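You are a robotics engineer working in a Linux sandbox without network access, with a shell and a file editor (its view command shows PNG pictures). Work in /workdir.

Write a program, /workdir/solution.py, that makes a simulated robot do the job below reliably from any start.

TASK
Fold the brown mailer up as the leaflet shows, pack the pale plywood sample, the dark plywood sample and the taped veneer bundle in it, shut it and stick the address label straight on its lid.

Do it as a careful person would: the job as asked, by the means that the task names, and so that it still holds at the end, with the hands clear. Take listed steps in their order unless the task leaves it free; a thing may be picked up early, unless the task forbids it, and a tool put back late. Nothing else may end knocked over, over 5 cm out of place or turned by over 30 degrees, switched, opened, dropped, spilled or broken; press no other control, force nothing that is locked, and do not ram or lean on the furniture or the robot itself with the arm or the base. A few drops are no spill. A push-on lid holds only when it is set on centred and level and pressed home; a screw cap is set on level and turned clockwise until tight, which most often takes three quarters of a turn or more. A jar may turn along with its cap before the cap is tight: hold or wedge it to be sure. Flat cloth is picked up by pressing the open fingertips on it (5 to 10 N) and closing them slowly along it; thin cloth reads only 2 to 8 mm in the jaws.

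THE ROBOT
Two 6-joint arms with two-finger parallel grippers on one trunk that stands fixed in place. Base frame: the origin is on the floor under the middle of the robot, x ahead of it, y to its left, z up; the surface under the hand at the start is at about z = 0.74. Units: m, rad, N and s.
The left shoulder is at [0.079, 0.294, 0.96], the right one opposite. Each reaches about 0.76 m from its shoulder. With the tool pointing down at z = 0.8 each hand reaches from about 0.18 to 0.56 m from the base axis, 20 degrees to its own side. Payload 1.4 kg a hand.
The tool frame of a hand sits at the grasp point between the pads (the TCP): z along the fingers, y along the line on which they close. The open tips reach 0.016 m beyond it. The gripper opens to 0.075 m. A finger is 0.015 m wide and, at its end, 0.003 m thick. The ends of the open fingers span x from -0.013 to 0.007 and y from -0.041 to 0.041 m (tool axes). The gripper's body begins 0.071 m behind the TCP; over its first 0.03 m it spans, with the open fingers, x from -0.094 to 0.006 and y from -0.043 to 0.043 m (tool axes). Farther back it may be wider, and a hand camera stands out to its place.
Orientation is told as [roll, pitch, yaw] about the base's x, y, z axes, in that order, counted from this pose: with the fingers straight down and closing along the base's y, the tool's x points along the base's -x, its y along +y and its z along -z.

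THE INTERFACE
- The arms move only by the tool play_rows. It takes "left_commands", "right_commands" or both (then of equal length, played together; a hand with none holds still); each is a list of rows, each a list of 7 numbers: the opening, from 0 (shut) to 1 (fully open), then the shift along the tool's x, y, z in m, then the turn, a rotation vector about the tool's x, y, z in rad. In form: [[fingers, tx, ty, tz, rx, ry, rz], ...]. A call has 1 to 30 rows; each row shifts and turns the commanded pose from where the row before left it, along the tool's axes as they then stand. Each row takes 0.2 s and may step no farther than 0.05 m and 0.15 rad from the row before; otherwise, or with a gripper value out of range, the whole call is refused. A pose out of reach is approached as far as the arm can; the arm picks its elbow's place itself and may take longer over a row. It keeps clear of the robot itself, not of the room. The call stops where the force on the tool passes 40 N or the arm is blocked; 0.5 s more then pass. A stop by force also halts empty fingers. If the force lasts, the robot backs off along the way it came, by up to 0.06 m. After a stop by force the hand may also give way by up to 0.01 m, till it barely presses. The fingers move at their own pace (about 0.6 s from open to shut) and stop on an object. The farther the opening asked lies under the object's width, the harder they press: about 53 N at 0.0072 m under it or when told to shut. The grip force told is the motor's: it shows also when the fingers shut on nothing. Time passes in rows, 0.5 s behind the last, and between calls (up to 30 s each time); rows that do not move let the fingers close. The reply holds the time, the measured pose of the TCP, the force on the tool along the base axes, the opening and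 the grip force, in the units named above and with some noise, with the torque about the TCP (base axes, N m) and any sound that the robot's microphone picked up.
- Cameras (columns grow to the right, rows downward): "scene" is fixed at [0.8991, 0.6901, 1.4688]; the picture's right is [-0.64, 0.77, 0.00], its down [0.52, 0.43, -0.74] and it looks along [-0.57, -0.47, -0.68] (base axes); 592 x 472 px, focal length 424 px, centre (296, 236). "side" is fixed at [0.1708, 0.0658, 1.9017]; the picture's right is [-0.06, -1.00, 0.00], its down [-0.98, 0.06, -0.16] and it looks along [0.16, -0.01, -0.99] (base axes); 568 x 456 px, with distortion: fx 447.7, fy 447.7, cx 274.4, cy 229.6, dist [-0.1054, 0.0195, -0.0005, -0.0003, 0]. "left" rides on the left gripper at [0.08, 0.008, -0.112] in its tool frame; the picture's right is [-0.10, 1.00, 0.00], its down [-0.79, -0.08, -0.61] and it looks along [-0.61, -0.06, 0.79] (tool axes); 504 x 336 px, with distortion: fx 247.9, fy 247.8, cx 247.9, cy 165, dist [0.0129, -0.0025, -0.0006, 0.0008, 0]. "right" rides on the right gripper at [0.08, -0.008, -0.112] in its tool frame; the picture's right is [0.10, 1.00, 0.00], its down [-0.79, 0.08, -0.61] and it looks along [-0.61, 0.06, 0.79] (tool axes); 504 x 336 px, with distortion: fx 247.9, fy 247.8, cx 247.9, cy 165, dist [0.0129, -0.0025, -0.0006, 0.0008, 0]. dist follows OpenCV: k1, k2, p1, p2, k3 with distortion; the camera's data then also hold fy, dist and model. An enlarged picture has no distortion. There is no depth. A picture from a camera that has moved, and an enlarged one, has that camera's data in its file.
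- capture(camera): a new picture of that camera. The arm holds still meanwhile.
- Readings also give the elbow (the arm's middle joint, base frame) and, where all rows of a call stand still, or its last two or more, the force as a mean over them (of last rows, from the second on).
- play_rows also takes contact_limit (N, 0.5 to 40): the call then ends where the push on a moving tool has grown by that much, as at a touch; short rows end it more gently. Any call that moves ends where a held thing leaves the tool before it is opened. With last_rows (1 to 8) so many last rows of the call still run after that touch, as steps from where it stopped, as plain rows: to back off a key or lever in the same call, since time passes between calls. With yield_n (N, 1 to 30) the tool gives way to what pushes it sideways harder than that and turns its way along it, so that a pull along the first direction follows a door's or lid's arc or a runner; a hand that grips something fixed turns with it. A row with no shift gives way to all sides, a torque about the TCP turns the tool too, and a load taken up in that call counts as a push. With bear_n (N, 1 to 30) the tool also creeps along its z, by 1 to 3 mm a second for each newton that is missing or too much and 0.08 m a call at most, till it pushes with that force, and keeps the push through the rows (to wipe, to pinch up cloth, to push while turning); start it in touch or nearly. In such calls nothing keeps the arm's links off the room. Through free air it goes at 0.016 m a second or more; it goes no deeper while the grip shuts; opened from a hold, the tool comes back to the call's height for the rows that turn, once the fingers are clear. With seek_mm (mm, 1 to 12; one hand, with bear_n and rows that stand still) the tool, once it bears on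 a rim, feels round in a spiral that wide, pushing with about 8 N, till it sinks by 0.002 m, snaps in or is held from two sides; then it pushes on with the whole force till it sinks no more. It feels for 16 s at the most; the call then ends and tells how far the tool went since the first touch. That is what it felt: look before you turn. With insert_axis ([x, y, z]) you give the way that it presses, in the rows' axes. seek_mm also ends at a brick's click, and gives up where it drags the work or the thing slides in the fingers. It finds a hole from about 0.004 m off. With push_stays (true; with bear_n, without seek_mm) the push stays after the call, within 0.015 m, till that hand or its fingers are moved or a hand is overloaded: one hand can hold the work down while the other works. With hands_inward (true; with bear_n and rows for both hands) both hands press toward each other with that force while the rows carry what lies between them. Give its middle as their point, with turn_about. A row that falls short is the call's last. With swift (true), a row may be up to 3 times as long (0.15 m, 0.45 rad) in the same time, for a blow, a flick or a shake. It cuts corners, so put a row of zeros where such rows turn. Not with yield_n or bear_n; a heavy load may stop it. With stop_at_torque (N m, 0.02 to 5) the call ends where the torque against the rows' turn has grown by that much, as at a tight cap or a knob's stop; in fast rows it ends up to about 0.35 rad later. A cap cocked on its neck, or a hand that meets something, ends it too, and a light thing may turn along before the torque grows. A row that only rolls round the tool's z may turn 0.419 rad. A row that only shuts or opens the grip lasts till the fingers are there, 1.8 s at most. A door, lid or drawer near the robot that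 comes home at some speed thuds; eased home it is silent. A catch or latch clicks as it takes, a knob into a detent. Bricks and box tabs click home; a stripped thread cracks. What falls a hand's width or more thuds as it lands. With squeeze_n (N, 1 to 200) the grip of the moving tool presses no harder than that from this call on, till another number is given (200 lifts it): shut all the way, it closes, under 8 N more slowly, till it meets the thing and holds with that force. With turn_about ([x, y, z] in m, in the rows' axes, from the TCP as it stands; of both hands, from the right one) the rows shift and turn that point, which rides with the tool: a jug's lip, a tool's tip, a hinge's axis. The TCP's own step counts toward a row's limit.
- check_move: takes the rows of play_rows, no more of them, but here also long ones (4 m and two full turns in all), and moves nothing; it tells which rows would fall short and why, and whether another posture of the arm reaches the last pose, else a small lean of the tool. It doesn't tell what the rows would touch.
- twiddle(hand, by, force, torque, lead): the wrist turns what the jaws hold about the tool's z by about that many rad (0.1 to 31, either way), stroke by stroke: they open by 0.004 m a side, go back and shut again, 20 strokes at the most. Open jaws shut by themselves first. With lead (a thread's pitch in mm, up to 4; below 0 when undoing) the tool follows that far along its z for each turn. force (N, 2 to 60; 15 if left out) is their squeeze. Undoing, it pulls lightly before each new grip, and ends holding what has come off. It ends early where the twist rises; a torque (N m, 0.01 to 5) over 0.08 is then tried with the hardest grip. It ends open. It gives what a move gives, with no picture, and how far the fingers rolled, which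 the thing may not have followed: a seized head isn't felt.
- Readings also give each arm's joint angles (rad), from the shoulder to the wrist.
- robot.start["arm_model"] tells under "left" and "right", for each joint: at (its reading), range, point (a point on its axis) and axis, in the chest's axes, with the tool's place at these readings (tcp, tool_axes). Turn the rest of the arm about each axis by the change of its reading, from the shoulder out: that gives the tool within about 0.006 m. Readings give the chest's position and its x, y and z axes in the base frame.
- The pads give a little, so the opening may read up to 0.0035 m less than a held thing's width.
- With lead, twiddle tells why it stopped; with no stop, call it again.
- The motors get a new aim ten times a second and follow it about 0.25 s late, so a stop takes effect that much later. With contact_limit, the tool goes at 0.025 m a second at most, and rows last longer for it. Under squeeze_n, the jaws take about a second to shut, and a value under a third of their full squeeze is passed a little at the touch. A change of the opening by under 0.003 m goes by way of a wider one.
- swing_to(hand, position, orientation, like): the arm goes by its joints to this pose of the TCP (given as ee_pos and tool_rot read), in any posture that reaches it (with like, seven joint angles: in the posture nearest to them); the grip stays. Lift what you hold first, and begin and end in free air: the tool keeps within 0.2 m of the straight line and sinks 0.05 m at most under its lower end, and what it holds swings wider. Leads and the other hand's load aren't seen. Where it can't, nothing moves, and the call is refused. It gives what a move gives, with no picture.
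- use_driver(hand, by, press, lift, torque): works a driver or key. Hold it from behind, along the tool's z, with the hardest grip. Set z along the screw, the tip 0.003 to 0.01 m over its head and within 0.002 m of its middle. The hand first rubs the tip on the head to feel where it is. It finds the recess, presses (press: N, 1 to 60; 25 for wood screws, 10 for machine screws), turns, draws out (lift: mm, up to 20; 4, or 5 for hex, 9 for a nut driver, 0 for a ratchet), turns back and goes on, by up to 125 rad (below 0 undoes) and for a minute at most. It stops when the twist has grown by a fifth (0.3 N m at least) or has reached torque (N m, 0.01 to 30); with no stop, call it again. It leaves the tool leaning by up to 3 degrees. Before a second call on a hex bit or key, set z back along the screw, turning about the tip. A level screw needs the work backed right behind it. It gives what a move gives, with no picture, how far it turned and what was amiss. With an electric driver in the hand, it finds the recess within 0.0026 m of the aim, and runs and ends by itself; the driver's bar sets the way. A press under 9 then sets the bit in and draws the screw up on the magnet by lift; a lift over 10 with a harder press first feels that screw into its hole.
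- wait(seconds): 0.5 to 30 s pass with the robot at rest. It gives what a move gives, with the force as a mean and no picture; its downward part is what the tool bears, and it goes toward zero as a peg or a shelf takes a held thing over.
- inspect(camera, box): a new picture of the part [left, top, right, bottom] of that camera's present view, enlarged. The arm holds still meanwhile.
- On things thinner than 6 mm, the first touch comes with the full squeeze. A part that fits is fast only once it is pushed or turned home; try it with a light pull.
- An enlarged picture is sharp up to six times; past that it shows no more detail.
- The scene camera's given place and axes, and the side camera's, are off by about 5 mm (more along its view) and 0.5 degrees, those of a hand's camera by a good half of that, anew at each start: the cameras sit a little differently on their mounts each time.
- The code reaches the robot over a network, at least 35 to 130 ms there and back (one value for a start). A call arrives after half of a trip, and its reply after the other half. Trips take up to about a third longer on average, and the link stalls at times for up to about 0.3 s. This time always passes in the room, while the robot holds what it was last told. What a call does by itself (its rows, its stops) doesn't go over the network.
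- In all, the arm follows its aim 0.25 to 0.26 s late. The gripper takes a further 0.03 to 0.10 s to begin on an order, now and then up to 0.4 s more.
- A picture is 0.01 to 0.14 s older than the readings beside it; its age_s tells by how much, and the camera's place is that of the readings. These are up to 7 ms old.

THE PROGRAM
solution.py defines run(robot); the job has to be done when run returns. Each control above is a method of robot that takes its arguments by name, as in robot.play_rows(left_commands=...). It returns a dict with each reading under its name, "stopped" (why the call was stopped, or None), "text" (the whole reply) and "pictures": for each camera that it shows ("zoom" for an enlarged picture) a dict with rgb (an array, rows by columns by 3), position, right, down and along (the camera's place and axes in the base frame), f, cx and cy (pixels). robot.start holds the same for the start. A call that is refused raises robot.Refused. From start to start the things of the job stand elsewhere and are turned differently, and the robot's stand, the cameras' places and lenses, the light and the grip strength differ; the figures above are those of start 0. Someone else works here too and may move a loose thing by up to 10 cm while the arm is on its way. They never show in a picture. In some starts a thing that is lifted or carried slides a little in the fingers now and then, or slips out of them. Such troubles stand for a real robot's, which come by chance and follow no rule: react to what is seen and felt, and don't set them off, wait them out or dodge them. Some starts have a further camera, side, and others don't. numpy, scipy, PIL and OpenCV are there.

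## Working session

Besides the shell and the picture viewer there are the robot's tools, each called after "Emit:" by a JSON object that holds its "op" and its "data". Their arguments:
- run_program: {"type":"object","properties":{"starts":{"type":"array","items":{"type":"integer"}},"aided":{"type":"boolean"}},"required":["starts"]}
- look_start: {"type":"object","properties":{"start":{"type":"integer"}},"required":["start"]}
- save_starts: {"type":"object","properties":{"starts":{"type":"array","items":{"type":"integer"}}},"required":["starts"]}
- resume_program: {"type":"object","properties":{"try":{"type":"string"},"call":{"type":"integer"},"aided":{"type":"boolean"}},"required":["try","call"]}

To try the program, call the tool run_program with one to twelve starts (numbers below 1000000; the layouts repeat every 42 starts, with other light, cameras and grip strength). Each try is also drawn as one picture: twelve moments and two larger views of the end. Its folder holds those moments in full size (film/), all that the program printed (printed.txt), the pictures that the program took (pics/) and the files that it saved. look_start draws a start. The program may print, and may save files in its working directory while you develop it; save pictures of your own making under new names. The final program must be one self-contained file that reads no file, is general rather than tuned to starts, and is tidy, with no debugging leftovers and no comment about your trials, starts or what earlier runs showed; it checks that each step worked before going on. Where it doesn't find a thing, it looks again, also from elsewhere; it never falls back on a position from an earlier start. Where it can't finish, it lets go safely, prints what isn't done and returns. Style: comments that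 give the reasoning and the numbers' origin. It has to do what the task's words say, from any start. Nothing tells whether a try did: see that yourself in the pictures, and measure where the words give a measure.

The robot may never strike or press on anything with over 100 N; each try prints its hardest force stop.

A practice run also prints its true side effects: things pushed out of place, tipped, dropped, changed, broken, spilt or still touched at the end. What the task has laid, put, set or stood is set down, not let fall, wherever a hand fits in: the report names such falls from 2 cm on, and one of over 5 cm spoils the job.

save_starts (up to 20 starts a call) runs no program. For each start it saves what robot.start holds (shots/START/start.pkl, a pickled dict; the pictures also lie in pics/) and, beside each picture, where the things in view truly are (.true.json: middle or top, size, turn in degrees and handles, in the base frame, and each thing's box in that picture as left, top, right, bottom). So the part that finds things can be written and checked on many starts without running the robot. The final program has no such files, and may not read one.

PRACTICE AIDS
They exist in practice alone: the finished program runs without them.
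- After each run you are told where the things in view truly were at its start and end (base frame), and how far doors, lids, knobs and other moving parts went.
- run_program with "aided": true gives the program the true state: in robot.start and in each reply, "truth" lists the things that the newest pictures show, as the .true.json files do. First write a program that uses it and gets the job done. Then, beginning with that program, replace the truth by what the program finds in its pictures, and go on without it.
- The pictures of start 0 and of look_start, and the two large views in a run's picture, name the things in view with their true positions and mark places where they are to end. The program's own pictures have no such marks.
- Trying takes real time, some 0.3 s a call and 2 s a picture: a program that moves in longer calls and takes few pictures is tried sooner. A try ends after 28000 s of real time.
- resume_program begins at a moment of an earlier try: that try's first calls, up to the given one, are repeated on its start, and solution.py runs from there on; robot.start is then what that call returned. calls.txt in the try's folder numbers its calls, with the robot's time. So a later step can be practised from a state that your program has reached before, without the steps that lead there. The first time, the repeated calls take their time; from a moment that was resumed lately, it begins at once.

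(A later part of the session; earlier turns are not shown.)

Emit:
{"op": "run_program", "data": {"starts": [360,362,363,364,365,366,367,368,369,370,371,372]}}

```text
start 360: the program ran to its end; ended at 1148 s after 632 calls; force stops 0; side effects: none; picture: runs/074_start360/film.png
truly, at the start (base frame, m): brown mailer middle [0.424, -0.046, 0.741], turned -108.0 degrees; pale plywood sample middle [0.482, 0.287, 0.749], turned -141.0 degrees; brown mailer inside top [0.428, -0.048, 0.743], turned -108.0 degrees; dark plywood sample middle [0.63, 0.301, 0.749], turned 179.0 degrees; taped veneer bundle middle [0.507, -0.392, 0.749], turned 119.0 degrees; address label middle [0.647, -0.325, 0.815], turned -116.0 degrees; brown mailer right outer wall middle [0.382, -0.175, 0.741], turned to 0.0 degrees (shut 90.0, open 0.0); brown mailer right wall top middle [0.371, -0.208, 0.741], turned to 0.0 degrees (shut 90.0, open 0.0); brown mailer right front ear middle [0.297, -0.139, 0.741], turned to -0.0 degrees (shut 90.0, open 0.0); brown mailer left front ear middle [0.377, 0.103, 0.741], turned to -0.0 degrees (shut 90.0, open 0.0); brown mailer right inner wall middle [0.36, -0.24, 0.741], turned to 0.0 degrees (shut 90.0, open 0.0); brown mailer right back ear middle [0.471, -0.196, 0.741], turned to 0.0 degrees (shut 90.0, open 0.0); brown mailer front wall middle [0.336, -0.017, 0.741], turned to 0.0 degrees (shut 90.0, open 0.0); brown mailer left outer wall middle [0.467, 0.082, 0.741], turned to 0.0 degrees (shut 90.0, open 0.0); brown mailer left wall top middle [0.478, 0.115, 0.741], turned to 0.0 degrees (shut 90.0, open 0.0); brown mailer back wall middle [0.513, -0.076, 0.741], turned to -0.0 degrees (shut 90.0, open 0.0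)
truly, at the end (base frame, m): brown mailer middle [0.428, 0.005, 0.741], turned -103.0 degrees; pale plywood sample middle [0.437, 0.037, 0.752], turned 165.0 degrees; brown mailer inside top [0.432, 0.004, 0.743], turned -103.0 degrees; dark plywood sample middle [0.431, 0.006, 0.77], turned 166.0 degrees; taped veneer bundle middle [0.425, -0.03, 0.752], turned 167.0 degrees; address label middle [0.431, -0.016, 0.804], turned -104.0 degrees; brown mailer right wall top middle [0.405, -0.092, 0.805], turned to 79.7 degrees (shut 90.0, open 0.0); brown mailer left wall top middle [0.45, 0.103, 0.805], turned to 81.7 degrees (shut 90.0, open 0.0); brown mailer right front ear middle [0.371, -0.084, 0.773], turned to 89.5 degrees (shut 90.0, open 0.0); brown mailer left front ear middle [0.416, 0.111, 0.773], turned to 89.5 degrees (shut 90.0, open 0.0); brown mailer right outer wall middle [0.405, -0.096, 0.773], turned to 89.6 degrees (shut 90.0, open 0.0); brown mailer right inner wall middle [0.406, -0.089, 0.775], turned to 99.5 degrees (shut 90.0, open 0.0); brown mailer right lid wing middle [0.416, -0.083, 0.779], turned to 98.9 degrees (shut 90.0, open 0.0); brown mailer right back ear middle [0.442, -0.101, 0.775], turned to 89.5 degrees (shut 90.0, open 0.0); brown mailer left outer wall middle [0.451, 0.106, 0.773], turned to 89.6 degrees (shut 90.0, open 0.0); brown mailer left inner wall middle [0.449, 0.099, 0.774], turned to 97.6 degrees (shut 90.0, open 0.0)
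truly, parts that move: brown mailer right outer wall turns from 90 (shut) to 0 (open) degrees: 0 at the start, -0.1 to 90.4 on the way, 89.6 at the end; brown mailer right wall top turns from 90 (shut) to 0 (open) degrees: 0 at the start, 0 to 89.1 on the way, 79.7 at the end; brown mailer right front ear turns from 90 (shut) to 0 (open) degrees: -0 at the start, -2.3 to 145.7 on the way, 89.5 at the end; brown mailer left front ear turns from 90 (shut) to 0 (open) degrees: -0 at the start, -14.5 to 138.1 on the way, 89.5 at the end; brown mailer right inner wall turns from 90 (shut) to 0 (open) degrees: 0 at the start, 0 to 103.9 on the way, 99.5 at the end; brown mailer right back ear turns from 90 (shut) to 0 (open) degrees: 0 at the start, 0 to 146.9 on the way, 89.5 at the end; brown mailer front wall turns from 90 (shut) to 0 (open) degrees: 0 at the start, 0 to 141.8 on the way, 87.9 at the end; brown mailer left outer wall turns from 90 (shut) to 0 (open) degrees: 0 at the start, -2.1 to 90.4 on the way, 89.6 at the end
Done: the mailer is packed and shut, and its label is straight to 1 degrees.

start 362: the program ran to its end; ended at 1677 s after 890 calls; force stops 1, the hardest at 40 N; side effects: none; picture: runs/074_start362/film.png
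truly, at the start (base frame, m): brown mailer middle [0.309, -0.035, 0.741], turned -75.0 degrees; pale plywood sample middle [0.278, 0.283, 0.749], turned 102.0 degrees; brown mailer inside top [0.312, -0.034, 0.743], turned -75.0 degrees; dark plywood sample middle [0.49, 0.361, 0.749], turned -178.0 degrees; taped veneer bundle middle [0.321, -0.379, 0.749], turned 32.0 degrees; address label middle [0.575, -0.262, 0.815], turned -92.0 degrees; brown mailer left wall top middle [0.265, 0.13, 0.741], turned to 0.0 degrees (shut 90.0, open 0.0); brown mailer left inner wall middle [0.257, 0.163, 0.741], turned to 0.0 degrees (shut 90.0, open 0.0); brown mailer left outer wall middle [0.274, 0.096, 0.741], turned to 0.0 degrees (shut 90.0, open 0.0); brown mailer left back ear middle [0.365, 0.112, 0.741], turned to 0.0 degrees (shut 90.0, open 0.0); brown mailer right front ear middle [0.252, -0.181, 0.741], turned to -0.0 degrees (shut 90.0, open 0.0); brown mailer right outer wall middle [0.343, -0.165, 0.741], turned to 0.0 degrees (shut 90.0, open 0.0); brown mailer right wall top middle [0.352, -0.199, 0.741], turned to 0.0 degrees (shut 90.0, open 0.0); brown mailer right inner wall middle [0.36, -0.232, 0.741], turned to 0.0 degrees (shut 90.0, open 0.0); brown mailer left front ear middle [0.188, 0.065, 0.741], turned to -0.0 degrees (shut 90.0, open 0.0); brown mailer front wall middle [0.219, -0.058, 0.741], turned to 0.0 degrees (shut 90.0, open 0.0)
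truly, at the end (base frame, m): brown mailer middle [0.42, -0.013, 0.741], turned -73.0 degrees; pale plywood sample middle [0.419, 0.019, 0.752], turned -163.0 degrees; brown mailer inside top [0.424, -0.012, 0.743], turned -73.0 degrees; dark plywood sample middle [0.425, -0.01, 0.77], turned -163.0 degrees; taped veneer bundle middle [0.434, -0.041, 0.752], turned 17.0 degrees; address label middle [0.432, -0.033, 0.803], turned -73.0 degrees; brown mailer left wall top middle [0.391, 0.082, 0.805], turned to 78.9 degrees (shut 90.0, open 0.0); brown mailer right wall top middle [0.449, -0.109, 0.805], turned to 80.4 degrees (shut 90.0, open 0.0); brown mailer right front ear middle [0.415, -0.12, 0.773], turned to 89.5 degrees (shut 90.0, open 0.0); brown mailer left outer wall middle [0.39, 0.086, 0.773], turned to 89.6 degrees (shut 90.0, open 0.0); brown mailer left inner wall middle [0.392, 0.079, 0.775], turned to 100.3 degrees (shut 90.0, open 0.0); brown mailer left lid wing middle [0.403, 0.072, 0.779], turned to 102.9 degrees (shut 90.0, open 0.0); brown mailer right outer wall middle [0.45, -0.112, 0.773], turned to 89.6 degrees (shut 90.0, open 0.0); brown mailer right inner wall middle [0.448, -0.106, 0.775], turned to 98.9 degrees (shut 90.0, open 0.0); brown mailer right lid wing middle [0.453, -0.094, 0.779], turned to 102.9 degrees (shut 90.0, open 0.0); brown mailer front wall middle [0.36, -0.032, 0.773], turned to 87.3 degrees (shut 90.0, open 0.0)
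truly, parts that move: brown mailer left wall top turns from 90 (shut) to 0 (open) degrees: 0 at the start, 0 to 88.2 on the way, 78.9 at the end; brown mailer left inner wall turns from 90 (shut) to 0 (open) degrees: 0 at the start, 0 to 110.6 on the way, 100.3 at the end; brown mailer left outer wall turns from 90 (shut) to 0 (open) degrees: 0 at the start, -1 to 90.4 on the way, 89.6 at the end; brown mailer left back ear turns from 90 (shut) to 0 (open) degrees: 0 at the start, 0 to 141.7 on the way, 89.7 at the end; brown mailer right front ear turns from 90 (shut) to 0 (open) degrees: -0 at the start, -11.5 to 138.1 on the way, 89.5 at the end; brown mailer right outer wall turns from 90 (shut) to 0 (open) degrees: 0 at the start, -0.2 to 90.4 on the way, 89.6 at the end; brown mailer right wall top turns from 90 (shut) to 0 (open) degrees: 0 at the start, 0 to 91.7 on the way, 80.4 at the end; brown mailer right inner wall turns from 90 (shut) to 0 (open) degrees: 0 at the start, 0 to 112.2 on the way, 98.9 at the end
Trying again: a held thing left the jaws.
Done: the mailer is packed and shut, and its label is straight to 1 degrees.

start 363: the program ran to its end; ended at 1336 s after 713 calls; force stops 0; side effects: none; picture: runs/074_start363/film.png
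truly, at the start (base frame, m): brown mailer middle [0.468, 0.027, 0.741], turned -175.0 degrees; pale plywood sample middle [0.27, 0.331, 0.749], turned -107.0 degrees; brown mailer inside top [0.468, 0.023, 0.743], turned -175.0 degrees; dark plywood sample middle [0.537, 0.278, 0.749], turned 23.0 degrees; taped veneer bundle middle [0.292, -0.281, 0.749], turned -153.0 degrees; address label middle [0.477, -0.439, 0.815], turned -93.0 degrees; brown mailer right lid wing middle [0.368, -0.168, 0.741], turned to 0.0 degrees (shut 90.0, open 0.0); brown mailer right back ear middle [0.349, -0.075, 0.741], turned to 0.0 degrees (shut 90.0, open 0.0); brown mailer lid middle [0.483, -0.157, 0.741], turned to -0.0 degrees (shut 90.0, open 0.0); brown mailer right front ear middle [0.333, 0.107, 0.741], turned to -0.0 degrees (shut 90.0, open 0.0); brown mailer tuck flap middle [0.491, -0.245, 0.741], turned to -0.0 degrees (shut 90.0, open 0.0); brown mailer back wall middle [0.476, -0.066, 0.741], turned to -0.0 degrees (shut 90.0, open 0.0); brown mailer right outer wall middle [0.333, 0.015, 0.741], turned to 0.0 degrees (shut 90.0, open 0.0); brown mailer right wall top middle [0.299, 0.012, 0.741], turned to 0.0 degrees (shut 90.0, open 0.0); brown mailer right inner wall middle [0.265, 0.01, 0.741], turned to 0.0 degrees (shut 90.0, open 0.0); brown mailer front wall middle [0.46, 0.119, 0.741], turned to 0.0 degrees (shut 90.0, open 0.0)
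truly, at the end (base frame, m): brown mailer middle [0.423, -0.004, 0.741], turned -105.0 degrees; pale plywood sample middle [0.439, 0.02, 0.752], turned 165.0 degrees; brown mailer inside top [0.426, -0.005, 0.743], turned -105.0 degrees; dark plywood sample middle [0.424, -0.008, 0.77], turned -15.0 degrees; taped veneer bundle middle [0.419, -0.039, 0.752], turned 166.0 degrees; address label middle [0.422, -0.022, 0.803], turned -105.0 degrees; brown mailer right wall top middle [0.397, -0.1, 0.805], turned to 84.2 degrees (shut 90.0, open 0.0); brown mailer right front ear middle [0.363, -0.091, 0.773], turned to 89.5 degrees (shut 90.0, open 0.0); brown mailer right outer wall middle [0.396, -0.104, 0.773], turned to 89.6 degrees (shut 90.0, open 0.0); brown mailer right inner wall middle [0.398, -0.097, 0.774], turned to 95.2 degrees (shut 90.0, open 0.0); brown mailer left wall top middle [0.448, 0.093, 0.805], turned to 81.7 degrees (shut 90.0, open 0.0); brown mailer right lid wing middle [0.408, -0.089, 0.779], turned to 102.9 degrees (shut 90.0, open 0.0); brown mailer left front ear middle [0.414, 0.102, 0.773], turned to 89.5 degrees (shut 90.0, open 0.0); brown mailer right back ear middle [0.433, -0.11, 0.774], turned to 89.6 degrees (shut 90.0, open 0.0); brown mailer left outer wall middle [0.449, 0.097, 0.773], turned to 89.6 degrees (shut 90.0, open 0.0); brown mailer left inner wall middle [0.447, 0.09, 0.774], turned to 97.6 degrees (shut 90.0, open 0.0)
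truly, parts that move: brown mailer right lid wing turns from 90 (shut) to 0 (open) degrees: 0 at the start, 0 to 172 on the way, 102.9 at the end; brown mailer right back ear turns from 90 (shut) to 0 (open) degrees: 0 at the start, -0.3 to 138.9 on the way, 89.6 at the end; brown mailer lid turns from 90 (shut) to 0 (open) degrees: -0 at the start, -8.5 to 98.3 on the way, 98.2 at the end; brown mailer right front ear turns from 90 (shut) to 0 (open) degrees: -0 at the start, -10.5 to 145.5 on the way, 89.5 at the end; brown mailer tuck flap turns from 90 (shut) to 0 (open) degrees: -0 at the start, -0.1 to 115.2 on the way, 80.5 at the end; brown mailer back wall turns from 90 (shut) to 0 (open) degrees: -0 at the start, -0.1 to 89.3 on the way, 83.9 at the end; brown mailer right outer wall turns from 90 (shut) to 0 (open) degrees: 0 at the start, -0.8 to 90.4 on the way, 89.6 at the end; brown mailer right wall top turns from 90 (shut) to 0 (open) degrees: 0 at the start, -0.1 to 89.1 on the way, 84.2 at the end
Done: the mailer is packed and shut, and its label is straight to 0 degrees.

start 364: the program ran to its end; ended at 99 s after 63 calls; force stops 0; side effects: none; picture: runs/074_start364/film.png
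truly, at the start (base frame, m): brown mailer middle [0.438, 0.194, 0.741], turned -93.0 degrees; pale plywood sample middle [0.326, 0.511, 0.749], turned -67.0 degrees; brown mailer inside top [0.442, 0.194, 0.743], turned -93.0 degrees; dark plywood sample middle [0.652, 0.427, 0.749], turned 8.0 degrees; taped veneer bundle middle [0.468, -0.326, 0.749], turned -120.0 degrees; address label middle [0.581, -0.182, 0.815], turned -60.0 degrees; brown mailer front wall middle [0.345, 0.198, 0.741], turned to 0.0 degrees (shut 90.0, open 0.0); brown mailer left front ear middle [0.352, 0.325, 0.741], turned to -0.0 degrees (shut 90.0, open 0.0); brown mailer left outer wall middle [0.444, 0.329, 0.741], turned to 0.0 degrees (shut 90.0, open 0.0); brown mailer right front ear middle [0.341, 0.071, 0.741], turned to -0.0 degrees (shut 90.0, open 0.0); brown mailer left wall top middle [0.446, 0.364, 0.741], turned to 0.0 degrees (shut 90.0, open 0.0); brown mailer left inner wall middle [0.447, 0.398, 0.741], turned to 0.0 degrees (shut 90.0, open 0.0); brown mailer right outer wall middle [0.432, 0.059, 0.741], turned to 0.0 degrees (shut 90.0, open 0.0); brown mailer back wall middle [0.531, 0.19, 0.741], turned to -0.0 degrees (shut 90.0, open 0.0); brown mailer left back ear middle [0.535, 0.317, 0.741], turned to 0.0 degrees (shut 90.0, open 0.0); brown mailer right wall top middle [0.43, 0.024, 0.741], turned to 0.0 degrees (shut 90.0, open 0.0)
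truly, at the end (base frame, m): brown mailer middle [0.438, 0.194, 0.741], turned -93.0 degrees; pale plywood sample middle [0.326, 0.511, 0.749], turned -67.0 degrees; brown mailer inside top [0.442, 0.194, 0.743], turned -93.0 degrees; dark plywood sample middle [0.652, 0.427, 0.749], turned 8.0 degrees; taped veneer bundle middle [0.468, -0.326, 0.749], turned -120.0 degrees; address label middle [0.581, -0.182, 0.815], turned -60.0 degrees; brown mailer left front ear middle [0.352, 0.325, 0.741], turned to -0.0 degrees (shut 90.0, open 0.0); brown mailer front wall middle [0.345, 0.198, 0.741], turned to 0.0 degrees (shut 90.0, open 0.0); brown mailer left outer wall middle [0.444, 0.329, 0.741], turned to 0.0 degrees (shut 90.0, open 0.0); brown mailer left wall top middle [0.446, 0.364, 0.741], turned to 0.0 degrees (shut 90.0, open 0.0); brown mailer right front ear middle [0.341, 0.071, 0.741], turned to -0.0 degrees (shut 90.0, open 0.0); brown mailer left inner wall middle [0.447, 0.398, 0.741], turned to 0.0 degrees (shut 90.0, open 0.0); brown mailer right outer wall middle [0.432, 0.059, 0.741], turned to 0.0 degrees (shut 90.0, open 0.0); brown mailer left back ear middle [0.535, 0.317, 0.741], turned to 0.0 degrees (shut 90.0, open 0.0); brown mailer back wall middle [0.531, 0.19, 0.741], turned to -0.0 degrees (shut 90.0, open 0.0); brown mailer right wall top middle [0.43, 0.024, 0.741], turned to 0.0 degrees (shut 90.0, open 0.0)
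truly, parts that move: brown mailer front wall turns from 90 (shut) to 0 (open) degrees: 0 at the start, 0 to 0 on the way, 0 at the end; brown mailer left front ear turns from 90 (shut) to 0 (open) degrees: -0 at the start, -0 to -0 on the way, -0 at the end; brown mailer left outer wall turns from 90 (shut) to 0 (open) degrees: 0 at the start, 0 to 0 on the way, 0 at the end; brown mailer right front ear turns from 90 (shut) to 0 (open) degrees: -0 at the start, -0 to -0 on the way, -0 at the end; brown mailer left wall top turns from 90 (shut) to 0 (open) degrees: 0 at the start, 0 to 0 on the way, 0 at the end; brown mailer left inner wall turns from 90 (shut) to 0 (open) degrees: 0 at the start, 0 to 0 on the way, 0 at the end; brown mailer right outer wall turns from 90 (shut) to 0 (open) degrees: 0 at the start, 0 to 0 on the way, 0 at the end; brown mailer back wall turns from 90 (shut) to 0 (open) degrees: -0 at the start, -0 to -0 on the way, -0 at the end
Giving up: the right hand's pictures don't fit the flat mailer.
Not done: crease the front wall, raise the front wall, fold the back ears, raise the back wall, fold the front ears, raise the sides, roll the sides in, pack the samples, fold the wings, fold the tuck flap, shut the lid, stick the label on.

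start 365: the program ran to its end; ended at 1380 s after 745 calls; force stops 0; side effects: none; picture: runs/074_start365/film.png
truly, at the start (base frame, m): brown mailer middle [0.262, 0.095, 0.741], turned -110.0 degrees; pale plywood sample middle [0.287, 0.401, 0.749], turned -74.0 degrees; brown mailer inside top [0.266, 0.094, 0.743], turned -110.0 degrees; dark plywood sample middle [0.466, 0.38, 0.749], turned 120.0 degrees; taped veneer bundle middle [0.237, -0.254, 0.749], turned -91.0 degrees; address label middle [0.322, -0.273, 0.815], turned -112.0 degrees; brown mailer left outer wall middle [0.307, 0.222, 0.741], turned to 0.0 degrees (shut 90.0, open 0.0); brown mailer right back ear middle [0.306, -0.055, 0.741], turned to 0.0 degrees (shut 90.0, open 0.0); brown mailer left wall top middle [0.319, 0.255, 0.741], turned to 0.0 degrees (shut 90.0, open 0.0); brown mailer left inner wall middle [0.331, 0.288, 0.741], turned to 0.0 degrees (shut 90.0, open 0.0); brown mailer right outer wall middle [0.217, -0.032, 0.741], turned to 0.0 degrees (shut 90.0, open 0.0); brown mailer right wall top middle [0.205, -0.065, 0.741], turned to 0.0 degrees (shut 90.0, open 0.0); brown mailer right inner wall middle [0.194, -0.097, 0.741], turned to 0.0 degrees (shut 90.0, open 0.0); brown mailer left back ear middle [0.391, 0.185, 0.741], turned to 0.0 degrees (shut 90.0, open 0.0); brown mailer left front ear middle [0.218, 0.246, 0.741], turned to -0.0 degrees (shut 90.0, open 0.0); brown mailer right lid wing middle [0.398, -0.076, 0.741], turned to 0.0 degrees (shut 90.0, open 0.0)
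truly, at the end (base frame, m): brown mailer middle [0.434, -0.005, 0.741], turned -74.0 degrees; pale plywood sample middle [0.443, -0.036, 0.752], turned 17.0 degrees; brown mailer inside top [0.438, -0.004, 0.743], turned -74.0 degrees; dark plywood sample middle [0.434, 0.026, 0.752], turned 16.0 degrees; taped veneer bundle middle [0.237, -0.254, 0.749], turned -91.0 degrees; address label middle [0.322, -0.273, 0.815], turned -112.0 degrees; label feeder middle [0.358, -0.287, 0.777], turned -112.0 degrees; brown mailer left lid wing middle [0.475, 0.127, 0.865], turned to 0.1 degrees (shut 90.0, open 0.0); brown mailer left wall top middle [0.407, 0.092, 0.805], turned to 80.7 degrees (shut 90.0, open 0.0); brown mailer left front ear middle [0.372, 0.082, 0.773], turned to 89.5 degrees (shut 90.0, open 0.0); brown mailer left outer wall middle [0.406, 0.095, 0.773], turned to 89.6 degrees (shut 90.0, open 0.0); brown mailer left inner wall middle [0.408, 0.088, 0.775], turned to 98.6 degrees (shut 90.0, open 0.0); brown mailer right wall top middle [0.461, -0.101, 0.805], turned to 81.5 degrees (shut 90.0, open 0.0); brown mailer right front ear middle [0.427, -0.111, 0.773], turned to 89.5 degrees (shut 90.0, open 0.0); brown mailer left back ear middle [0.443, 0.102, 0.775], turned to 89.6 degrees (shut 90.0, open 0.0); brown mailer tuck flap middle [0.515, 0.018, 0.951], turned to 0.1 degrees (shut 90.0, open 0.0)
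truly, parts that move: brown mailer left outer wall turns from 90 (shut) to 0 (open) degrees: 0 at the start, 0 to 90.4 on the way, 89.6 at the end; brown mailer right back ear turns from 90 (shut) to 0 (open) degrees: 0 at the start, 0 to 144.8 on the way, 89.8 at the end; brown mailer left wall top turns from 90 (shut) to 0 (open) degrees: 0 at the start, -0.2 to 93.1 on the way, 80.7 at the end; brown mailer left inner wall turns from 90 (shut) to 0 (open) degrees: 0 at the start, -0.1 to 109.1 on the way, 98.6 at the end; brown mailer right outer wall turns from 90 (shut) to 0 (open) degrees: 0 at the start, -0.1 to 90.4 on the way, 89.6 at the end; brown mailer right wall top turns from 90 (shut) to 0 (open) degrees: 0 at the start, 0 to 87 on the way, 81.5 at the end; brown mailer right inner wall turns from 90 (shut) to 0 (open) degrees: 0 at the start, 0 to 111.7 on the way, 97.7 at the end; brown mailer left back ear turns from 90 (shut) to 0 (open) degrees: 0 at the start, 0 to 142.1 on the way, 89.6 at the end
Trying again: the third sample lies out of reach.
Trying again: the third sample lies out of reach.
Trying again: the third sample lies out of reach.
Trying again: the third sample lies out of reach.
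Trying again: the third sample lies out of reach.
Trying again: the third sample lies out of reach.
Giving up: the attempts to pack the samples don't succeed.
Not done: pack the samples, fold the wings, fold the tuck flap, shut the lid, stick the label on.

start 366: the program ran to its end; ended at 1388 s after 737 calls; force stops 0; side effects: none; picture: runs/074_start366/film.png
truly, at the start (base frame, m): brown mailer middle [0.461, 0.012, 0.741], turned -22.0 degrees; pale plywood sample middle [0.334, 0.434, 0.749], turned 51.0 degrees; brown mailer inside top [0.462, 0.016, 0.743], turned -22.0 degrees; dark plywood sample middle [0.468, 0.54, 0.749], turned 116.0 degrees; taped veneer bundle middle [0.289, -0.188, 0.749], turned 86.0 degrees; address label middle [0.515, -0.214, 0.815], turned -90.0 degrees; brown mailer left front ear middle [0.308, -0.024, 0.741], turned to -0.0 degrees (shut 90.0, open 0.0); brown mailer front wall middle [0.425, -0.074, 0.741], turned to 0.0 degrees (shut 90.0, open 0.0); brown mailer left outer wall middle [0.336, 0.063, 0.741], turned to 0.0 degrees (shut 90.0, open 0.0); brown mailer left lid wing middle [0.425, 0.227, 0.741], turned to 0.0 degrees (shut 90.0, open 0.0); brown mailer left wall top middle [0.304, 0.077, 0.741], turned to 0.0 degrees (shut 90.0, open 0.0); brown mailer left back ear middle [0.378, 0.145, 0.741], turned to 0.0 degrees (shut 90.0, open 0.0); brown mailer left inner wall middle [0.272, 0.09, 0.741], turned to 0.0 degrees (shut 90.0, open 0.0); brown mailer right front ear middle [0.543, -0.121, 0.741], turned to -0.0 degrees (shut 90.0, open 0.0); label feeder middle [0.553, -0.213, 0.777], turned -90.0 degrees; brown mailer lid middle [0.531, 0.182, 0.741], turned to -0.0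 degrees (shut 90.0, open 0.0)
truly, at the end (base frame, m): brown mailer middle [0.399, 0.132, 0.741], turned -94.0 degrees; pale plywood sample middle [0.408, 0.159, 0.752], turned -5.0 degrees; brown mailer inside top [0.403, 0.131, 0.743], turned -94.0 degrees; taped veneer bundle middle [0.409, 0.129, 0.77], turned -4.0 degrees; address label middle [0.407, 0.114, 0.804], turned -94.0 degrees; brown mailer left wall top middle [0.405, 0.232, 0.805], turned to 80.7 degrees (shut 90.0, open 0.0); brown mailer left front ear middle [0.371, 0.234, 0.772], turned to 89.5 degrees (shut 90.0, open 0.0); brown mailer left inner wall middle [0.405, 0.228, 0.775], turned to 98.5 degrees (shut 90.0, open 0.0); brown mailer left outer wall middle [0.406, 0.235, 0.773], turned to 89.6 degrees (shut 90.0, open 0.0); brown mailer left lid wing middle [0.413, 0.218, 0.779], turned to 102.7 degrees (shut 90.0, open 0.0); brown mailer front wall middle [0.337, 0.136, 0.773], turned to 88.6 degrees (shut 90.0, open 0.0); brown mailer lid middle [0.407, 0.131, 0.802], turned to 98.5 degrees (shut 90.0, open 0.0); brown mailer tuck flap middle [0.344, 0.135, 0.772], turned to 80.3 degrees (shut 90.0, open 0.0); brown mailer left back ear middle [0.443, 0.229, 0.775], turned to 89.7 degrees (shut 90.0, open 0.0); brown mailer right wall top middle [0.393, 0.032, 0.805], turned to 79.4 degrees (shut 90.0, open 0.0); brown mailer back wall middle [0.464, 0.128, 0.773], turned to 83.7 degrees (shut 90.0, open 0.0)
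truly, parts that move: brown mailer left front ear turns from 90 (shut) to 0 (open) degrees: -0 at the start, -19.5 to 144.6 on the way, 89.5 at the end; brown mailer front wall turns from 90 (shut) to 0 (open) degrees: 0 at the start, 0 to 143.3 on the way, 88.6 at the end; brown mailer left outer wall turns from 90 (shut) to 0 (open) degrees: 0 at the start, 0 to 90.4 on the way, 89.6 at the end; brown mailer left lid wing turns from 90 (shut) to 0 (open) degrees: 0 at the start, 0 to 172 on the way, 102.7 at the end; brown mailer left wall top turns from 90 (shut) to 0 (open) degrees: 0 at the start, 0 to 98 on the way, 80.7 at the end; brown mailer left back ear turns from 90 (shut) to 0 (open) degrees: 0 at the start, 0 to 145.3 on the way, 89.7 at the end; brown mailer left inner wall turns from 90 (shut) to 0 (open) degrees: 0 at the start, 0 to 110 on the way, 98.5 at the end; brown mailer right front ear turns from 90 (shut) to 0 (open) degrees: -0 at the start, -19.5 to 142.6 on the way, 89.5 at the end
Done: the mailer is packed and shut, and its label is straight to 0 degrees.

start 367: the program ran to its end; ended at 1427 s after 734 calls; force stops 0; side effects: none; picture: runs/074_start367/film.png
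truly, at the start (base frame, m): brown mailer middle [0.429, -0.107, 0.741], turned 30.0 degrees; pale plywood sample middle [0.576, 0.291, 0.749], turned 19.0 degrees; brown mailer inside top [0.427, -0.104, 0.743], turned 30.0 degrees; dark plywood sample middle [0.434, 0.364, 0.749], turned -161.0 degrees; taped veneer bundle middle [0.237, -0.396, 0.749], turned 115.0 degrees; address label middle [0.458, -0.35, 0.815], turned -90.0 degrees; brown mailer left outer wall middle [0.312, -0.175, 0.741], turned to 0.0 degrees (shut 90.0, open 0.0); brown mailer left wall top middle [0.282, -0.193, 0.741], turned to 0.0 degrees (shut 90.0, open 0.0); brown mailer left front ear middle [0.365, -0.251, 0.741], turned to -0.0 degrees (shut 90.0, open 0.0); brown mailer left back ear middle [0.273, -0.092, 0.741], turned to 0.0 degrees (shut 90.0, open 0.0); brown mailer left inner wall middle [0.253, -0.21, 0.741], turned to 0.0 degrees (shut 90.0, open 0.0); brown mailer front wall middle [0.476, -0.187, 0.741], turned to 0.0 degrees (shut 90.0, open 0.0); brown mailer back wall middle [0.382, -0.027, 0.741], turned to -0.0 degrees (shut 90.0, open 0.0); label feeder middle [0.496, -0.35, 0.777], turned -90.0 degrees; brown mailer left lid wing middle [0.236, -0.005, 0.741], turned to 0.0 degrees (shut 90.0, open 0.0); brown mailer lid middle [0.336, 0.052, 0.741], turned to -0.0 degrees (shut 90.0, open 0.0)
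truly, at the end (base frame, m): brown mailer middle [0.396, 0.046, 0.741], turned -103.0 degrees; pale plywood sample middle [0.39, 0.017, 0.752], turned -13.0 degrees; brown mailer inside top [0.4, 0.045, 0.743], turned -103.0 degrees; dark plywood sample middle [0.401, 0.076, 0.752], turned 167.0 degrees; taped veneer bundle middle [0.398, 0.045, 0.77], turned 169.0 degrees; address label middle [0.396, 0.027, 0.803], turned -103.0 degrees; brown mailer left wall top middle [0.418, 0.143, 0.805], turned to 81.6 degrees (shut 90.0, open 0.0); brown mailer left front ear middle [0.384, 0.151, 0.773], turned to 89.5 degrees (shut 90.0, open 0.0); brown mailer left outer wall middle [0.419, 0.147, 0.773], turned to 89.6 degrees (shut 90.0, open 0.0); brown mailer left inner wall middle [0.417, 0.14, 0.774], turned to 97.7 degrees (shut 90.0, open 0.0); brown mailer left lid wing middle [0.423, 0.128, 0.779], turned to 102.9 degrees (shut 90.0, open 0.0); brown mailer right wall top middle [0.374, -0.052, 0.805], turned to 79.2 degrees (shut 90.0, open 0.0); brown mailer front wall middle [0.335, 0.06, 0.773], turned to 87.9 degrees (shut 90.0, open 0.0); brown mailer tuck flap middle [0.343, 0.058, 0.772], turned to 80.3 degrees (shut 90.0, open 0.0); brown mailer left back ear middle [0.455, 0.135, 0.775], turned to 89.7 degrees (shut 90.0, open 0.0); brown mailer lid middle [0.404, 0.044, 0.802], turned to 98.5 degrees (shut 90.0, open 0.0)
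truly, parts that move: brown mailer left outer wall turns from 90 (shut) to 0 (open) degrees: 0 at the start, 0 to 90.4 on the way, 89.6 at the end; brown mailer left wall top turns from 90 (shut) to 0 (open) degrees: 0 at the start, 0 to 98.3 on the way, 81.6 at the end; brown mailer left front ear turns from 90 (shut) to 0 (open) degrees: -0 at the start, -27.9 to 140.6 on the way, 89.5 at the end; brown mailer left back ear turns from 90 (shut) to 0 (open) degrees: 0 at the start, 0 to 143.7 on the way, 89.7 at the end; brown mailer left inner wall turns from 90 (shut) to 0 (open) degrees: 0 at the start, 0 to 109.7 on the way, 97.7 at the end; brown mailer front wall turns from 90 (shut) to 0 (open) degrees: 0 at the start, 0 to 146.9 on the way, 87.9 at the end; brown mailer back wall turns from 90 (shut) to 0 (open) degrees: -0 at the start, -0.1 to 90.3 on the way, 83.7 at the end; brown mailer left lid wing turns from 90 (shut) to 0 (open) degrees: 0 at the start, 0 to 172 on the way, 102.9 at the end
Done: the mailer is packed and shut, and its label is straight to 1 degrees.

start 368: the program ran to its end; ended at 1444 s after 817 calls; force stops 0; side effects: none; picture: runs/074_start368/film.png
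truly, at the start (base frame, m): brown mailer middle [0.336, 0.119, 0.741], turned -87.0 degrees; pale plywood sample middle [0.442, 0.438, 0.749], turned 152.0 degrees; brown mailer inside top [0.34, 0.119, 0.743], turned -87.0 degrees; dark plywood sample middle [0.565, 0.319, 0.749], turned 164.0 degrees; taped veneer bundle middle [0.364, -0.212, 0.749], turned -52.0 degrees; address label middle [0.628, -0.209, 0.815], turned -66.0 degrees; brown mailer right front ear middle [0.251, -0.013, 0.741], turned to -0.0 degrees (shut 90.0, open 0.0); brown mailer right wall top middle [0.345, -0.051, 0.741], turned to 0.0 degrees (shut 90.0, open 0.0); brown mailer right outer wall middle [0.343, -0.016, 0.741], turned to 0.0 degrees (shut 90.0, open 0.0); brown mailer right inner wall middle [0.347, -0.085, 0.741], turned to 0.0 degrees (shut 90.0, open 0.0); brown mailer front wall middle [0.244, 0.114, 0.741], turned to 0.0 degrees (shut 90.0, open 0.0); brown mailer right back ear middle [0.434, -0.004, 0.741], turned to 0.0 degrees (shut 90.0, open 0.0); brown mailer left front ear middle [0.238, 0.241, 0.741], turned to -0.0 degrees (shut 90.0, open 0.0); brown mailer left outer wall middle [0.33, 0.253, 0.741], turned to 0.0 degrees (shut 90.0, open 0.0); brown mailer left wall top middle [0.328, 0.288, 0.741], turned to 0.0 degrees (shut 90.0, open 0.0); brown mailer back wall middle [0.429, 0.123, 0.741], turned to -0.0 degrees (shut 90.0, open 0.0)
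truly, at the end (base frame, m): brown mailer middle [0.419, 0.07, 0.741], turned -77.0 degrees; pale plywood sample middle [0.415, 0.104, 0.752], turned -167.0 degrees; brown mailer inside top [0.423, 0.071, 0.743], turned -77.0 degrees; dark plywood sample middle [0.423, 0.075, 0.77], turned -167.0 degrees; taped veneer bundle middle [0.429, 0.044, 0.752], turned 13.0 degrees; address label middle [0.429, 0.052, 0.803], turned -77.0 degrees; brown mailer left wall top middle [0.397, 0.168, 0.805], turned to 78.8 degrees (shut 90.0, open 0.0); brown mailer left front ear middle [0.362, 0.16, 0.773], turned to 89.5 degrees (shut 90.0, open 0.0); brown mailer left outer wall middle [0.396, 0.171, 0.773], turned to 89.6 degrees (shut 90.0, open 0.0); brown mailer left inner wall middle [0.397, 0.164, 0.775], turned to 100.4 degrees (shut 90.0, open 0.0); brown mailer left lid wing middle [0.408, 0.157, 0.779], turned to 102.9 degrees (shut 90.0, open 0.0); brown mailer left back ear middle [0.433, 0.176, 0.775], turned to 89.5 degrees (shut 90.0, open 0.0); brown mailer lid middle [0.428, 0.072, 0.802], turned to 98.5 degrees (shut 90.0, open 0.0); brown mailer front wall middle [0.358, 0.056, 0.773], turned to 87.7 degrees (shut 90.0, open 0.0); brown mailer tuck flap middle [0.366, 0.058, 0.772], turned to 80.3 degrees (shut 90.0, open 0.0); brown mailer right wall top middle [0.442, -0.027, 0.805], turned to 81.1 degrees (shut 90.0, open 0.0)
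truly, parts that move: brown mailer right front ear turns from 90 (shut) to 0 (open) degrees: -0 at the start, -2 to 146 on the way, 89.5 at the end; brown mailer right wall top turns from 90 (shut) to 0 (open) degrees: 0 at the start, 0 to 95.4 on the way, 81.1 at the end; brown mailer right outer wall turns from 90 (shut) to 0 (open) degrees: 0 at the start, -0.1 to 90.4 on the way, 89.6 at the end; brown mailer right inner wall turns from 90 (shut) to 0 (open) degrees: 0 at the start, 0 to 110.7 on the way, 98.2 at the end; brown mailer front wall turns from 90 (shut) to 0 (open) degrees: 0 at the start, 0 to 140.6 on the way, 87.7 at the end; brown mailer right back ear turns from 90 (shut) to 0 (open) degrees: 0 at the start, 0 to 149.6 on the way, 89.7 at the end; brown mailer left front ear turns from 90 (shut) to 0 (open) degrees: -0 at the start, -11.9 to 144.6 on the way, 89.5 at the end; brown mailer left outer wall turns from 90 (shut) to 0 (open) degrees: 0 at the start, -0.6 to 90.4 on the way, 89.6 at the end
Trying again: a held thing left the jaws.
Trying again: a held thing left the jaws.
Done: the mailer is packed and shut, and its label is straight to 0 degrees.

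start 369: the program ran to its end; ended at 1182 s after 635 calls; force stops 0; side effects: none; picture: runs/074_start369/film.png
truly, at the start (base frame, m): brown mailer middle [0.448, -0.004, 0.741], turned -111.0 degrees; pale plywood sample middle [0.435, 0.232, 0.749], turned 64.0 degrees; brown mailer inside top [0.452, -0.005, 0.743], turned -111.0 degrees; dark plywood sample middle [0.637, 0.325, 0.749], turned -10.0 degrees; taped veneer bundle middle [0.499, -0.497, 0.749], turned 51.0 degrees; address label middle [0.698, -0.405, 0.815], turned -107.0 degrees; brown mailer right inner wall middle [0.376, -0.195, 0.741], turned to 0.0 degrees (shut 90.0, open 0.0); brown mailer right wall top middle [0.388, -0.163, 0.741], turned to 0.0 degrees (shut 90.0, open 0.0); brown mailer right outer wall middle [0.4, -0.13, 0.741], turned to 0.0 degrees (shut 90.0, open 0.0); brown mailer right front ear middle [0.317, -0.09, 0.741], turned to -0.0 degrees (shut 90.0, open 0.0); brown mailer right back ear middle [0.489, -0.155, 0.741], turned to 0.0 degrees (shut 90.0, open 0.0); brown mailer front wall middle [0.361, 0.029, 0.741], turned to 0.0 degrees (shut 90.0, open 0.0); brown mailer right lid wing middle [0.581, -0.177, 0.741], turned to 0.0 degrees (shut 90.0, open 0.0); brown mailer back wall middle [0.535, -0.036, 0.741], turned to -0.0 degrees (shut 90.0, open 0.0); brown mailer lid middle [0.62, -0.068, 0.741], turned to -0.0 degrees (shut 90.0, open 0.0); brown mailer left front ear middle [0.407, 0.148, 0.741], turned to -0.0 degrees (shut 90.0, open 0.0)
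truly, at the end (base frame, m): brown mailer middle [0.424, 0.009, 0.741], turned -107.0 degrees; pale plywood sample middle [0.426, 0.006, 0.77], turned -20.0 degrees; brown mailer inside top [0.428, 0.008, 0.743], turned -107.0 degrees; dark plywood sample middle [0.435, 0.036, 0.752], turned -21.0 degrees; address label middle [0.419, -0.005, 0.803], turned -107.0 degrees; brown mailer right wall top middle [0.394, -0.087, 0.805], turned to 79.2 degrees (shut 90.0, open 0.0); brown mailer left wall top middle [0.454, 0.104, 0.805], turned to 81.0 degrees (shut 90.0, open 0.0); brown mailer left front ear middle [0.42, 0.115, 0.773], turned to 89.5 degrees (shut 90.0, open 0.0); brown mailer right front ear middle [0.361, -0.076, 0.773], turned to 89.5 degrees (shut 90.0, open 0.0); brown mailer right outer wall middle [0.393, -0.09, 0.773], turned to 89.6 degrees (shut 90.0, open 0.0); brown mailer right inner wall middle [0.395, -0.083, 0.775], turned to 100.0 degrees (shut 90.0, open 0.0); brown mailer right lid wing middle [0.406, -0.077, 0.779], turned to 102.8 degrees (shut 90.0, open 0.0); brown mailer right back ear middle [0.43, -0.098, 0.775], turned to 89.5 degrees (shut 90.0, open 0.0); brown mailer left outer wall middle [0.455, 0.108, 0.773], turned to 89.6 degrees (shut 90.0, open 0.0); brown mailer left inner wall middle [0.453, 0.101, 0.775], turned to 98.3 degrees (shut 90.0, open 0.0); brown mailer left lid wing middle [0.459, 0.092, 0.779], turned to 96.2 degrees (shut 90.0, open 0.0)
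truly, parts that move: brown mailer right inner wall turns from 90 (shut) to 0 (open) degrees: 0 at the start, -0.3 to 109.9 on the way, 100 at the end; brown mailer right wall top turns from 90 (shut) to 0 (open) degrees: 0 at the start, -0.4 to 89.3 on the way, 79.2 at the end; brown mailer right outer wall turns from 90 (shut) to 0 (open) degrees: 0 at the start, 0 to 90.4 on the way, 89.6 at the end; brown mailer right front ear turns from 90 (shut) to 0 (open) degrees: -0 at the start, -7.5 to 144.2 on the way, 89.5 at the end; brown mailer right back ear turns from 90 (shut) to 0 (open) degrees: 0 at the start, 0 to 141.5 on the way, 89.5 at the end; brown mailer front wall turns from 90 (shut) to 0 (open) degrees: 0 at the start, 0 to 143.1 on the way, 87.6 at the end; brown mailer right lid wing turns from 90 (shut) to 0 (open) degrees: 0 at the start, 0 to 172 on the way, 102.8 at the end; brown mailer back wall turns from 90 (shut) to 0 (open) degrees: -0 at the start, -0.1 to 89.9 on the way, 83.7 at the end
Trying again: the tuck flap has slipped between the jaws.
Done: the mailer is packed and shut, and its label is straight to 1 degrees.

start 370: the program ran to its end; ended at 1544 s after 825 calls; force stops 0; side effects: none; picture: runs/074_start370/film.png
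truly, at the start (base frame, m): brown mailer middle [0.357, -0.035, 0.741], turned -83.0 degrees; pale plywood sample middle [0.359, 0.307, 0.749], turned -39.0 degrees; brown mailer inside top [0.361, -0.035, 0.743], turned -83.0 degrees; dark plywood sample middle [0.562, 0.408, 0.749], turned 16.0 degrees; taped veneer bundle middle [0.282, -0.348, 0.749], turned -132.0 degrees; address label middle [0.428, -0.327, 0.815], turned -82.0 degrees; brown mailer left outer wall middle [0.34, 0.098, 0.741], turned to 0.0 degrees (shut 90.0, open 0.0); brown mailer left wall top middle [0.335, 0.133, 0.741], turned to 0.0 degrees (shut 90.0, open 0.0); brown mailer left inner wall middle [0.331, 0.167, 0.741], turned to 0.0 degrees (shut 90.0, open 0.0); brown mailer right front ear middle [0.283, -0.174, 0.741], turned to -0.0 degrees (shut 90.0, open 0.0); brown mailer left front ear middle [0.25, 0.079, 0.741], turned to -0.0 degrees (shut 90.0, open 0.0); brown mailer front wall middle [0.265, -0.047, 0.741], turned to 0.0 degrees (shut 90.0, open 0.0); brown mailer right outer wall middle [0.375, -0.169, 0.741], turned to 0.0 degrees (shut 90.0, open 0.0); brown mailer left back ear middle [0.432, 0.103, 0.741], turned to 0.0 degrees (shut 90.0, open 0.0); brown mailer right wall top middle [0.379, -0.204, 0.741], turned to 0.0 degrees (shut 90.0, open 0.0); brown mailer right inner wall middle [0.383, -0.238, 0.741], turned to 0.0 degrees (shut 90.0, open 0.0)
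truly, at the end (base frame, m): brown mailer middle [0.425, 0.105, 0.741], turned -102.0 degrees; pale plywood sample middle [0.431, 0.131, 0.752], turned -13.0 degrees; brown mailer inside top [0.429, 0.104, 0.743], turned -102.0 degrees; dark plywood sample middle [0.42, 0.071, 0.752], turned -11.0 degrees; taped veneer bundle middle [0.434, 0.099, 0.77], turned 168.0 degrees; address label middle [0.421, 0.088, 0.803], turned -102.0 degrees; brown mailer left wall top middle [0.447, 0.203, 0.805], turned to 80.1 degrees (shut 90.0, open 0.0); brown mailer left front ear middle [0.412, 0.21, 0.773], turned to 89.5 degrees (shut 90.0, open 0.0); brown mailer front wall middle [0.364, 0.118, 0.773], turned to 87.9 degrees (shut 90.0, open 0.0); brown mailer tuck flap middle [0.372, 0.117, 0.772], turned to 80.2 degrees (shut 90.0, open 0.0); brown mailer left inner wall middle [0.446, 0.199, 0.775], turned to 99.1 degrees (shut 90.0, open 0.0); brown mailer left outer wall middle [0.447, 0.206, 0.773], turned to 89.6 degrees (shut 90.0, open 0.0); brown mailer left lid wing middle [0.452, 0.19, 0.779], turned to 98.6 degrees (shut 90.0, open 0.0); brown mailer lid middle [0.433, 0.103, 0.802], turned to 98.5 degrees (shut 90.0, open 0.0); label feeder middle [0.466, -0.321, 0.777], turned -82.0 degrees; brown mailer left back ear middle [0.483, 0.195, 0.775], turned to 89.6 degrees (shut 90.0, open 0.0)
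truly, parts that move: brown mailer left outer wall turns from 90 (shut) to 0 (open) degrees: 0 at the start, -1 to 90.4 on the way, 89.6 at the end; brown mailer left wall top turns from 90 (shut) to 0 (open) degrees: 0 at the start, 0 to 92.9 on the way, 80.1 at the end; brown mailer left inner wall turns from 90 (shut) to 0 (open) degrees: 0 at the start, 0 to 111 on the way, 99.1 at the end; brown mailer right front ear turns from 90 (shut) to 0 (open) degrees: -0 at the start, -6.1 to 146 on the way, 89.5 at the end; brown mailer left front ear turns from 90 (shut) to 0 (open) degrees: -0 at the start, -17.6 to 144.6 on the way, 89.5 at the end; brown mailer front wall turns from 90 (shut) to 0 (open) degrees: 0 at the start, 0 to 142.7 on the way, 87.9 at the end; brown mailer right outer wall turns from 90 (shut) to 0 (open) degrees: 0 at the start, -0.8 to 90.4 on the way, 89.6 at the end; brown mailer left back ear turns from 90 (shut) to 0 (open) degrees: 0 at the start, 0 to 148.1 on the way, 89.6 at the end
Trying again: the ear slips out of the jaws.
Done: the mailer is packed and shut, and its label is straight to 0 degrees.

start 371: the program ran to its end; ended at 1297 s after 706 calls; force stops 1, the hardest at 40 N; side effects: none; picture: runs/074_start371/film.png
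truly, at the start (base frame, m): brown mailer middle [0.456, -0.053, 0.741], turned -78.0 degrees; pale plywood sample middle [0.347, 0.272, 0.749], turned 39.0 degrees; brown mailer inside top [0.46, -0.052, 0.743], turned -78.0 degrees; dark plywood sample middle [0.585, 0.223, 0.749], turned -144.0 degrees; taped veneer bundle middle [0.402, -0.358, 0.749], turned -40.0 degrees; address label middle [0.566, -0.344, 0.815], turned -60.0 degrees; brown mailer right front ear middle [0.394, -0.196, 0.741], turned to -0.0 degrees (shut 90.0, open 0.0); brown mailer front wall middle [0.366, -0.072, 0.741], turned to 0.0 degrees (shut 90.0, open 0.0); brown mailer right outer wall middle [0.485, -0.184, 0.741], turned to 0.0 degrees (shut 90.0, open 0.0); brown mailer left front ear middle [0.34, 0.053, 0.741], turned to -0.0 degrees (shut 90.0, open 0.0); brown mailer right wall top middle [0.492, -0.219, 0.741], turned to 0.0 degrees (shut 90.0, open 0.0); brown mailer right inner wall middle [0.5, -0.252, 0.741], turned to 0.0 degrees (shut 90.0, open 0.0); brown mailer left wall top middle [0.42, 0.114, 0.741], turned to 0.0 degrees (shut 90.0, open 0.0); brown mailer left outer wall middle [0.428, 0.079, 0.741], turned to 0.0 degrees (shut 90.0, open 0.0); brown mailer left inner wall middle [0.413, 0.147, 0.741], turned to 0.0 degrees (shut 90.0, open 0.0); brown mailer right back ear middle [0.573, -0.158, 0.741], turned to 0.0 degrees (shut 90.0, open 0.0)
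truly, at the end (base frame, m): brown mailer middle [0.428, 0.008, 0.741], turned -103.0 degrees; pale plywood sample middle [0.433, 0.005, 0.77], turned -12.0 degrees; brown mailer inside top [0.432, 0.007, 0.743], turned -103.0 degrees; dark plywood sample middle [0.439, 0.035, 0.752], turned 166.0 degrees; taped veneer bundle middle [0.427, -0.024, 0.752], turned -10.0 degrees; address label middle [0.428, -0.017, 0.804], turned -103.0 degrees; brown mailer right wall top middle [0.406, -0.09, 0.805], turned to 79.3 degrees (shut 90.0, open 0.0); brown mailer left wall top middle [0.45, 0.105, 0.805], turned to 82.0 degrees (shut 90.0, open 0.0); brown mailer left front ear middle [0.415, 0.113, 0.773], turned to 89.5 degrees (shut 90.0, open 0.0); brown mailer right front ear middle [0.372, -0.082, 0.773], turned to 89.5 degrees (shut 90.0, open 0.0); brown mailer right outer wall middle [0.405, -0.093, 0.773], turned to 89.6 degrees (shut 90.0, open 0.0); brown mailer right inner wall middle [0.407, -0.087, 0.775], turned to 99.9 degrees (shut 90.0, open 0.0); brown mailer right lid wing middle [0.417, -0.08, 0.779], turned to 101.2 degrees (shut 90.0, open 0.0); brown mailer left outer wall middle [0.45, 0.109, 0.773], turned to 89.6 degrees (shut 90.0, open 0.0); brown mailer left inner wall middle [0.449, 0.102, 0.774], turned to 97.2 degrees (shut 90.0, open 0.0); brown mailer right back ear middle [0.442, -0.098, 0.775], turned to 89.5 degrees (shut 90.0, open 0.0)
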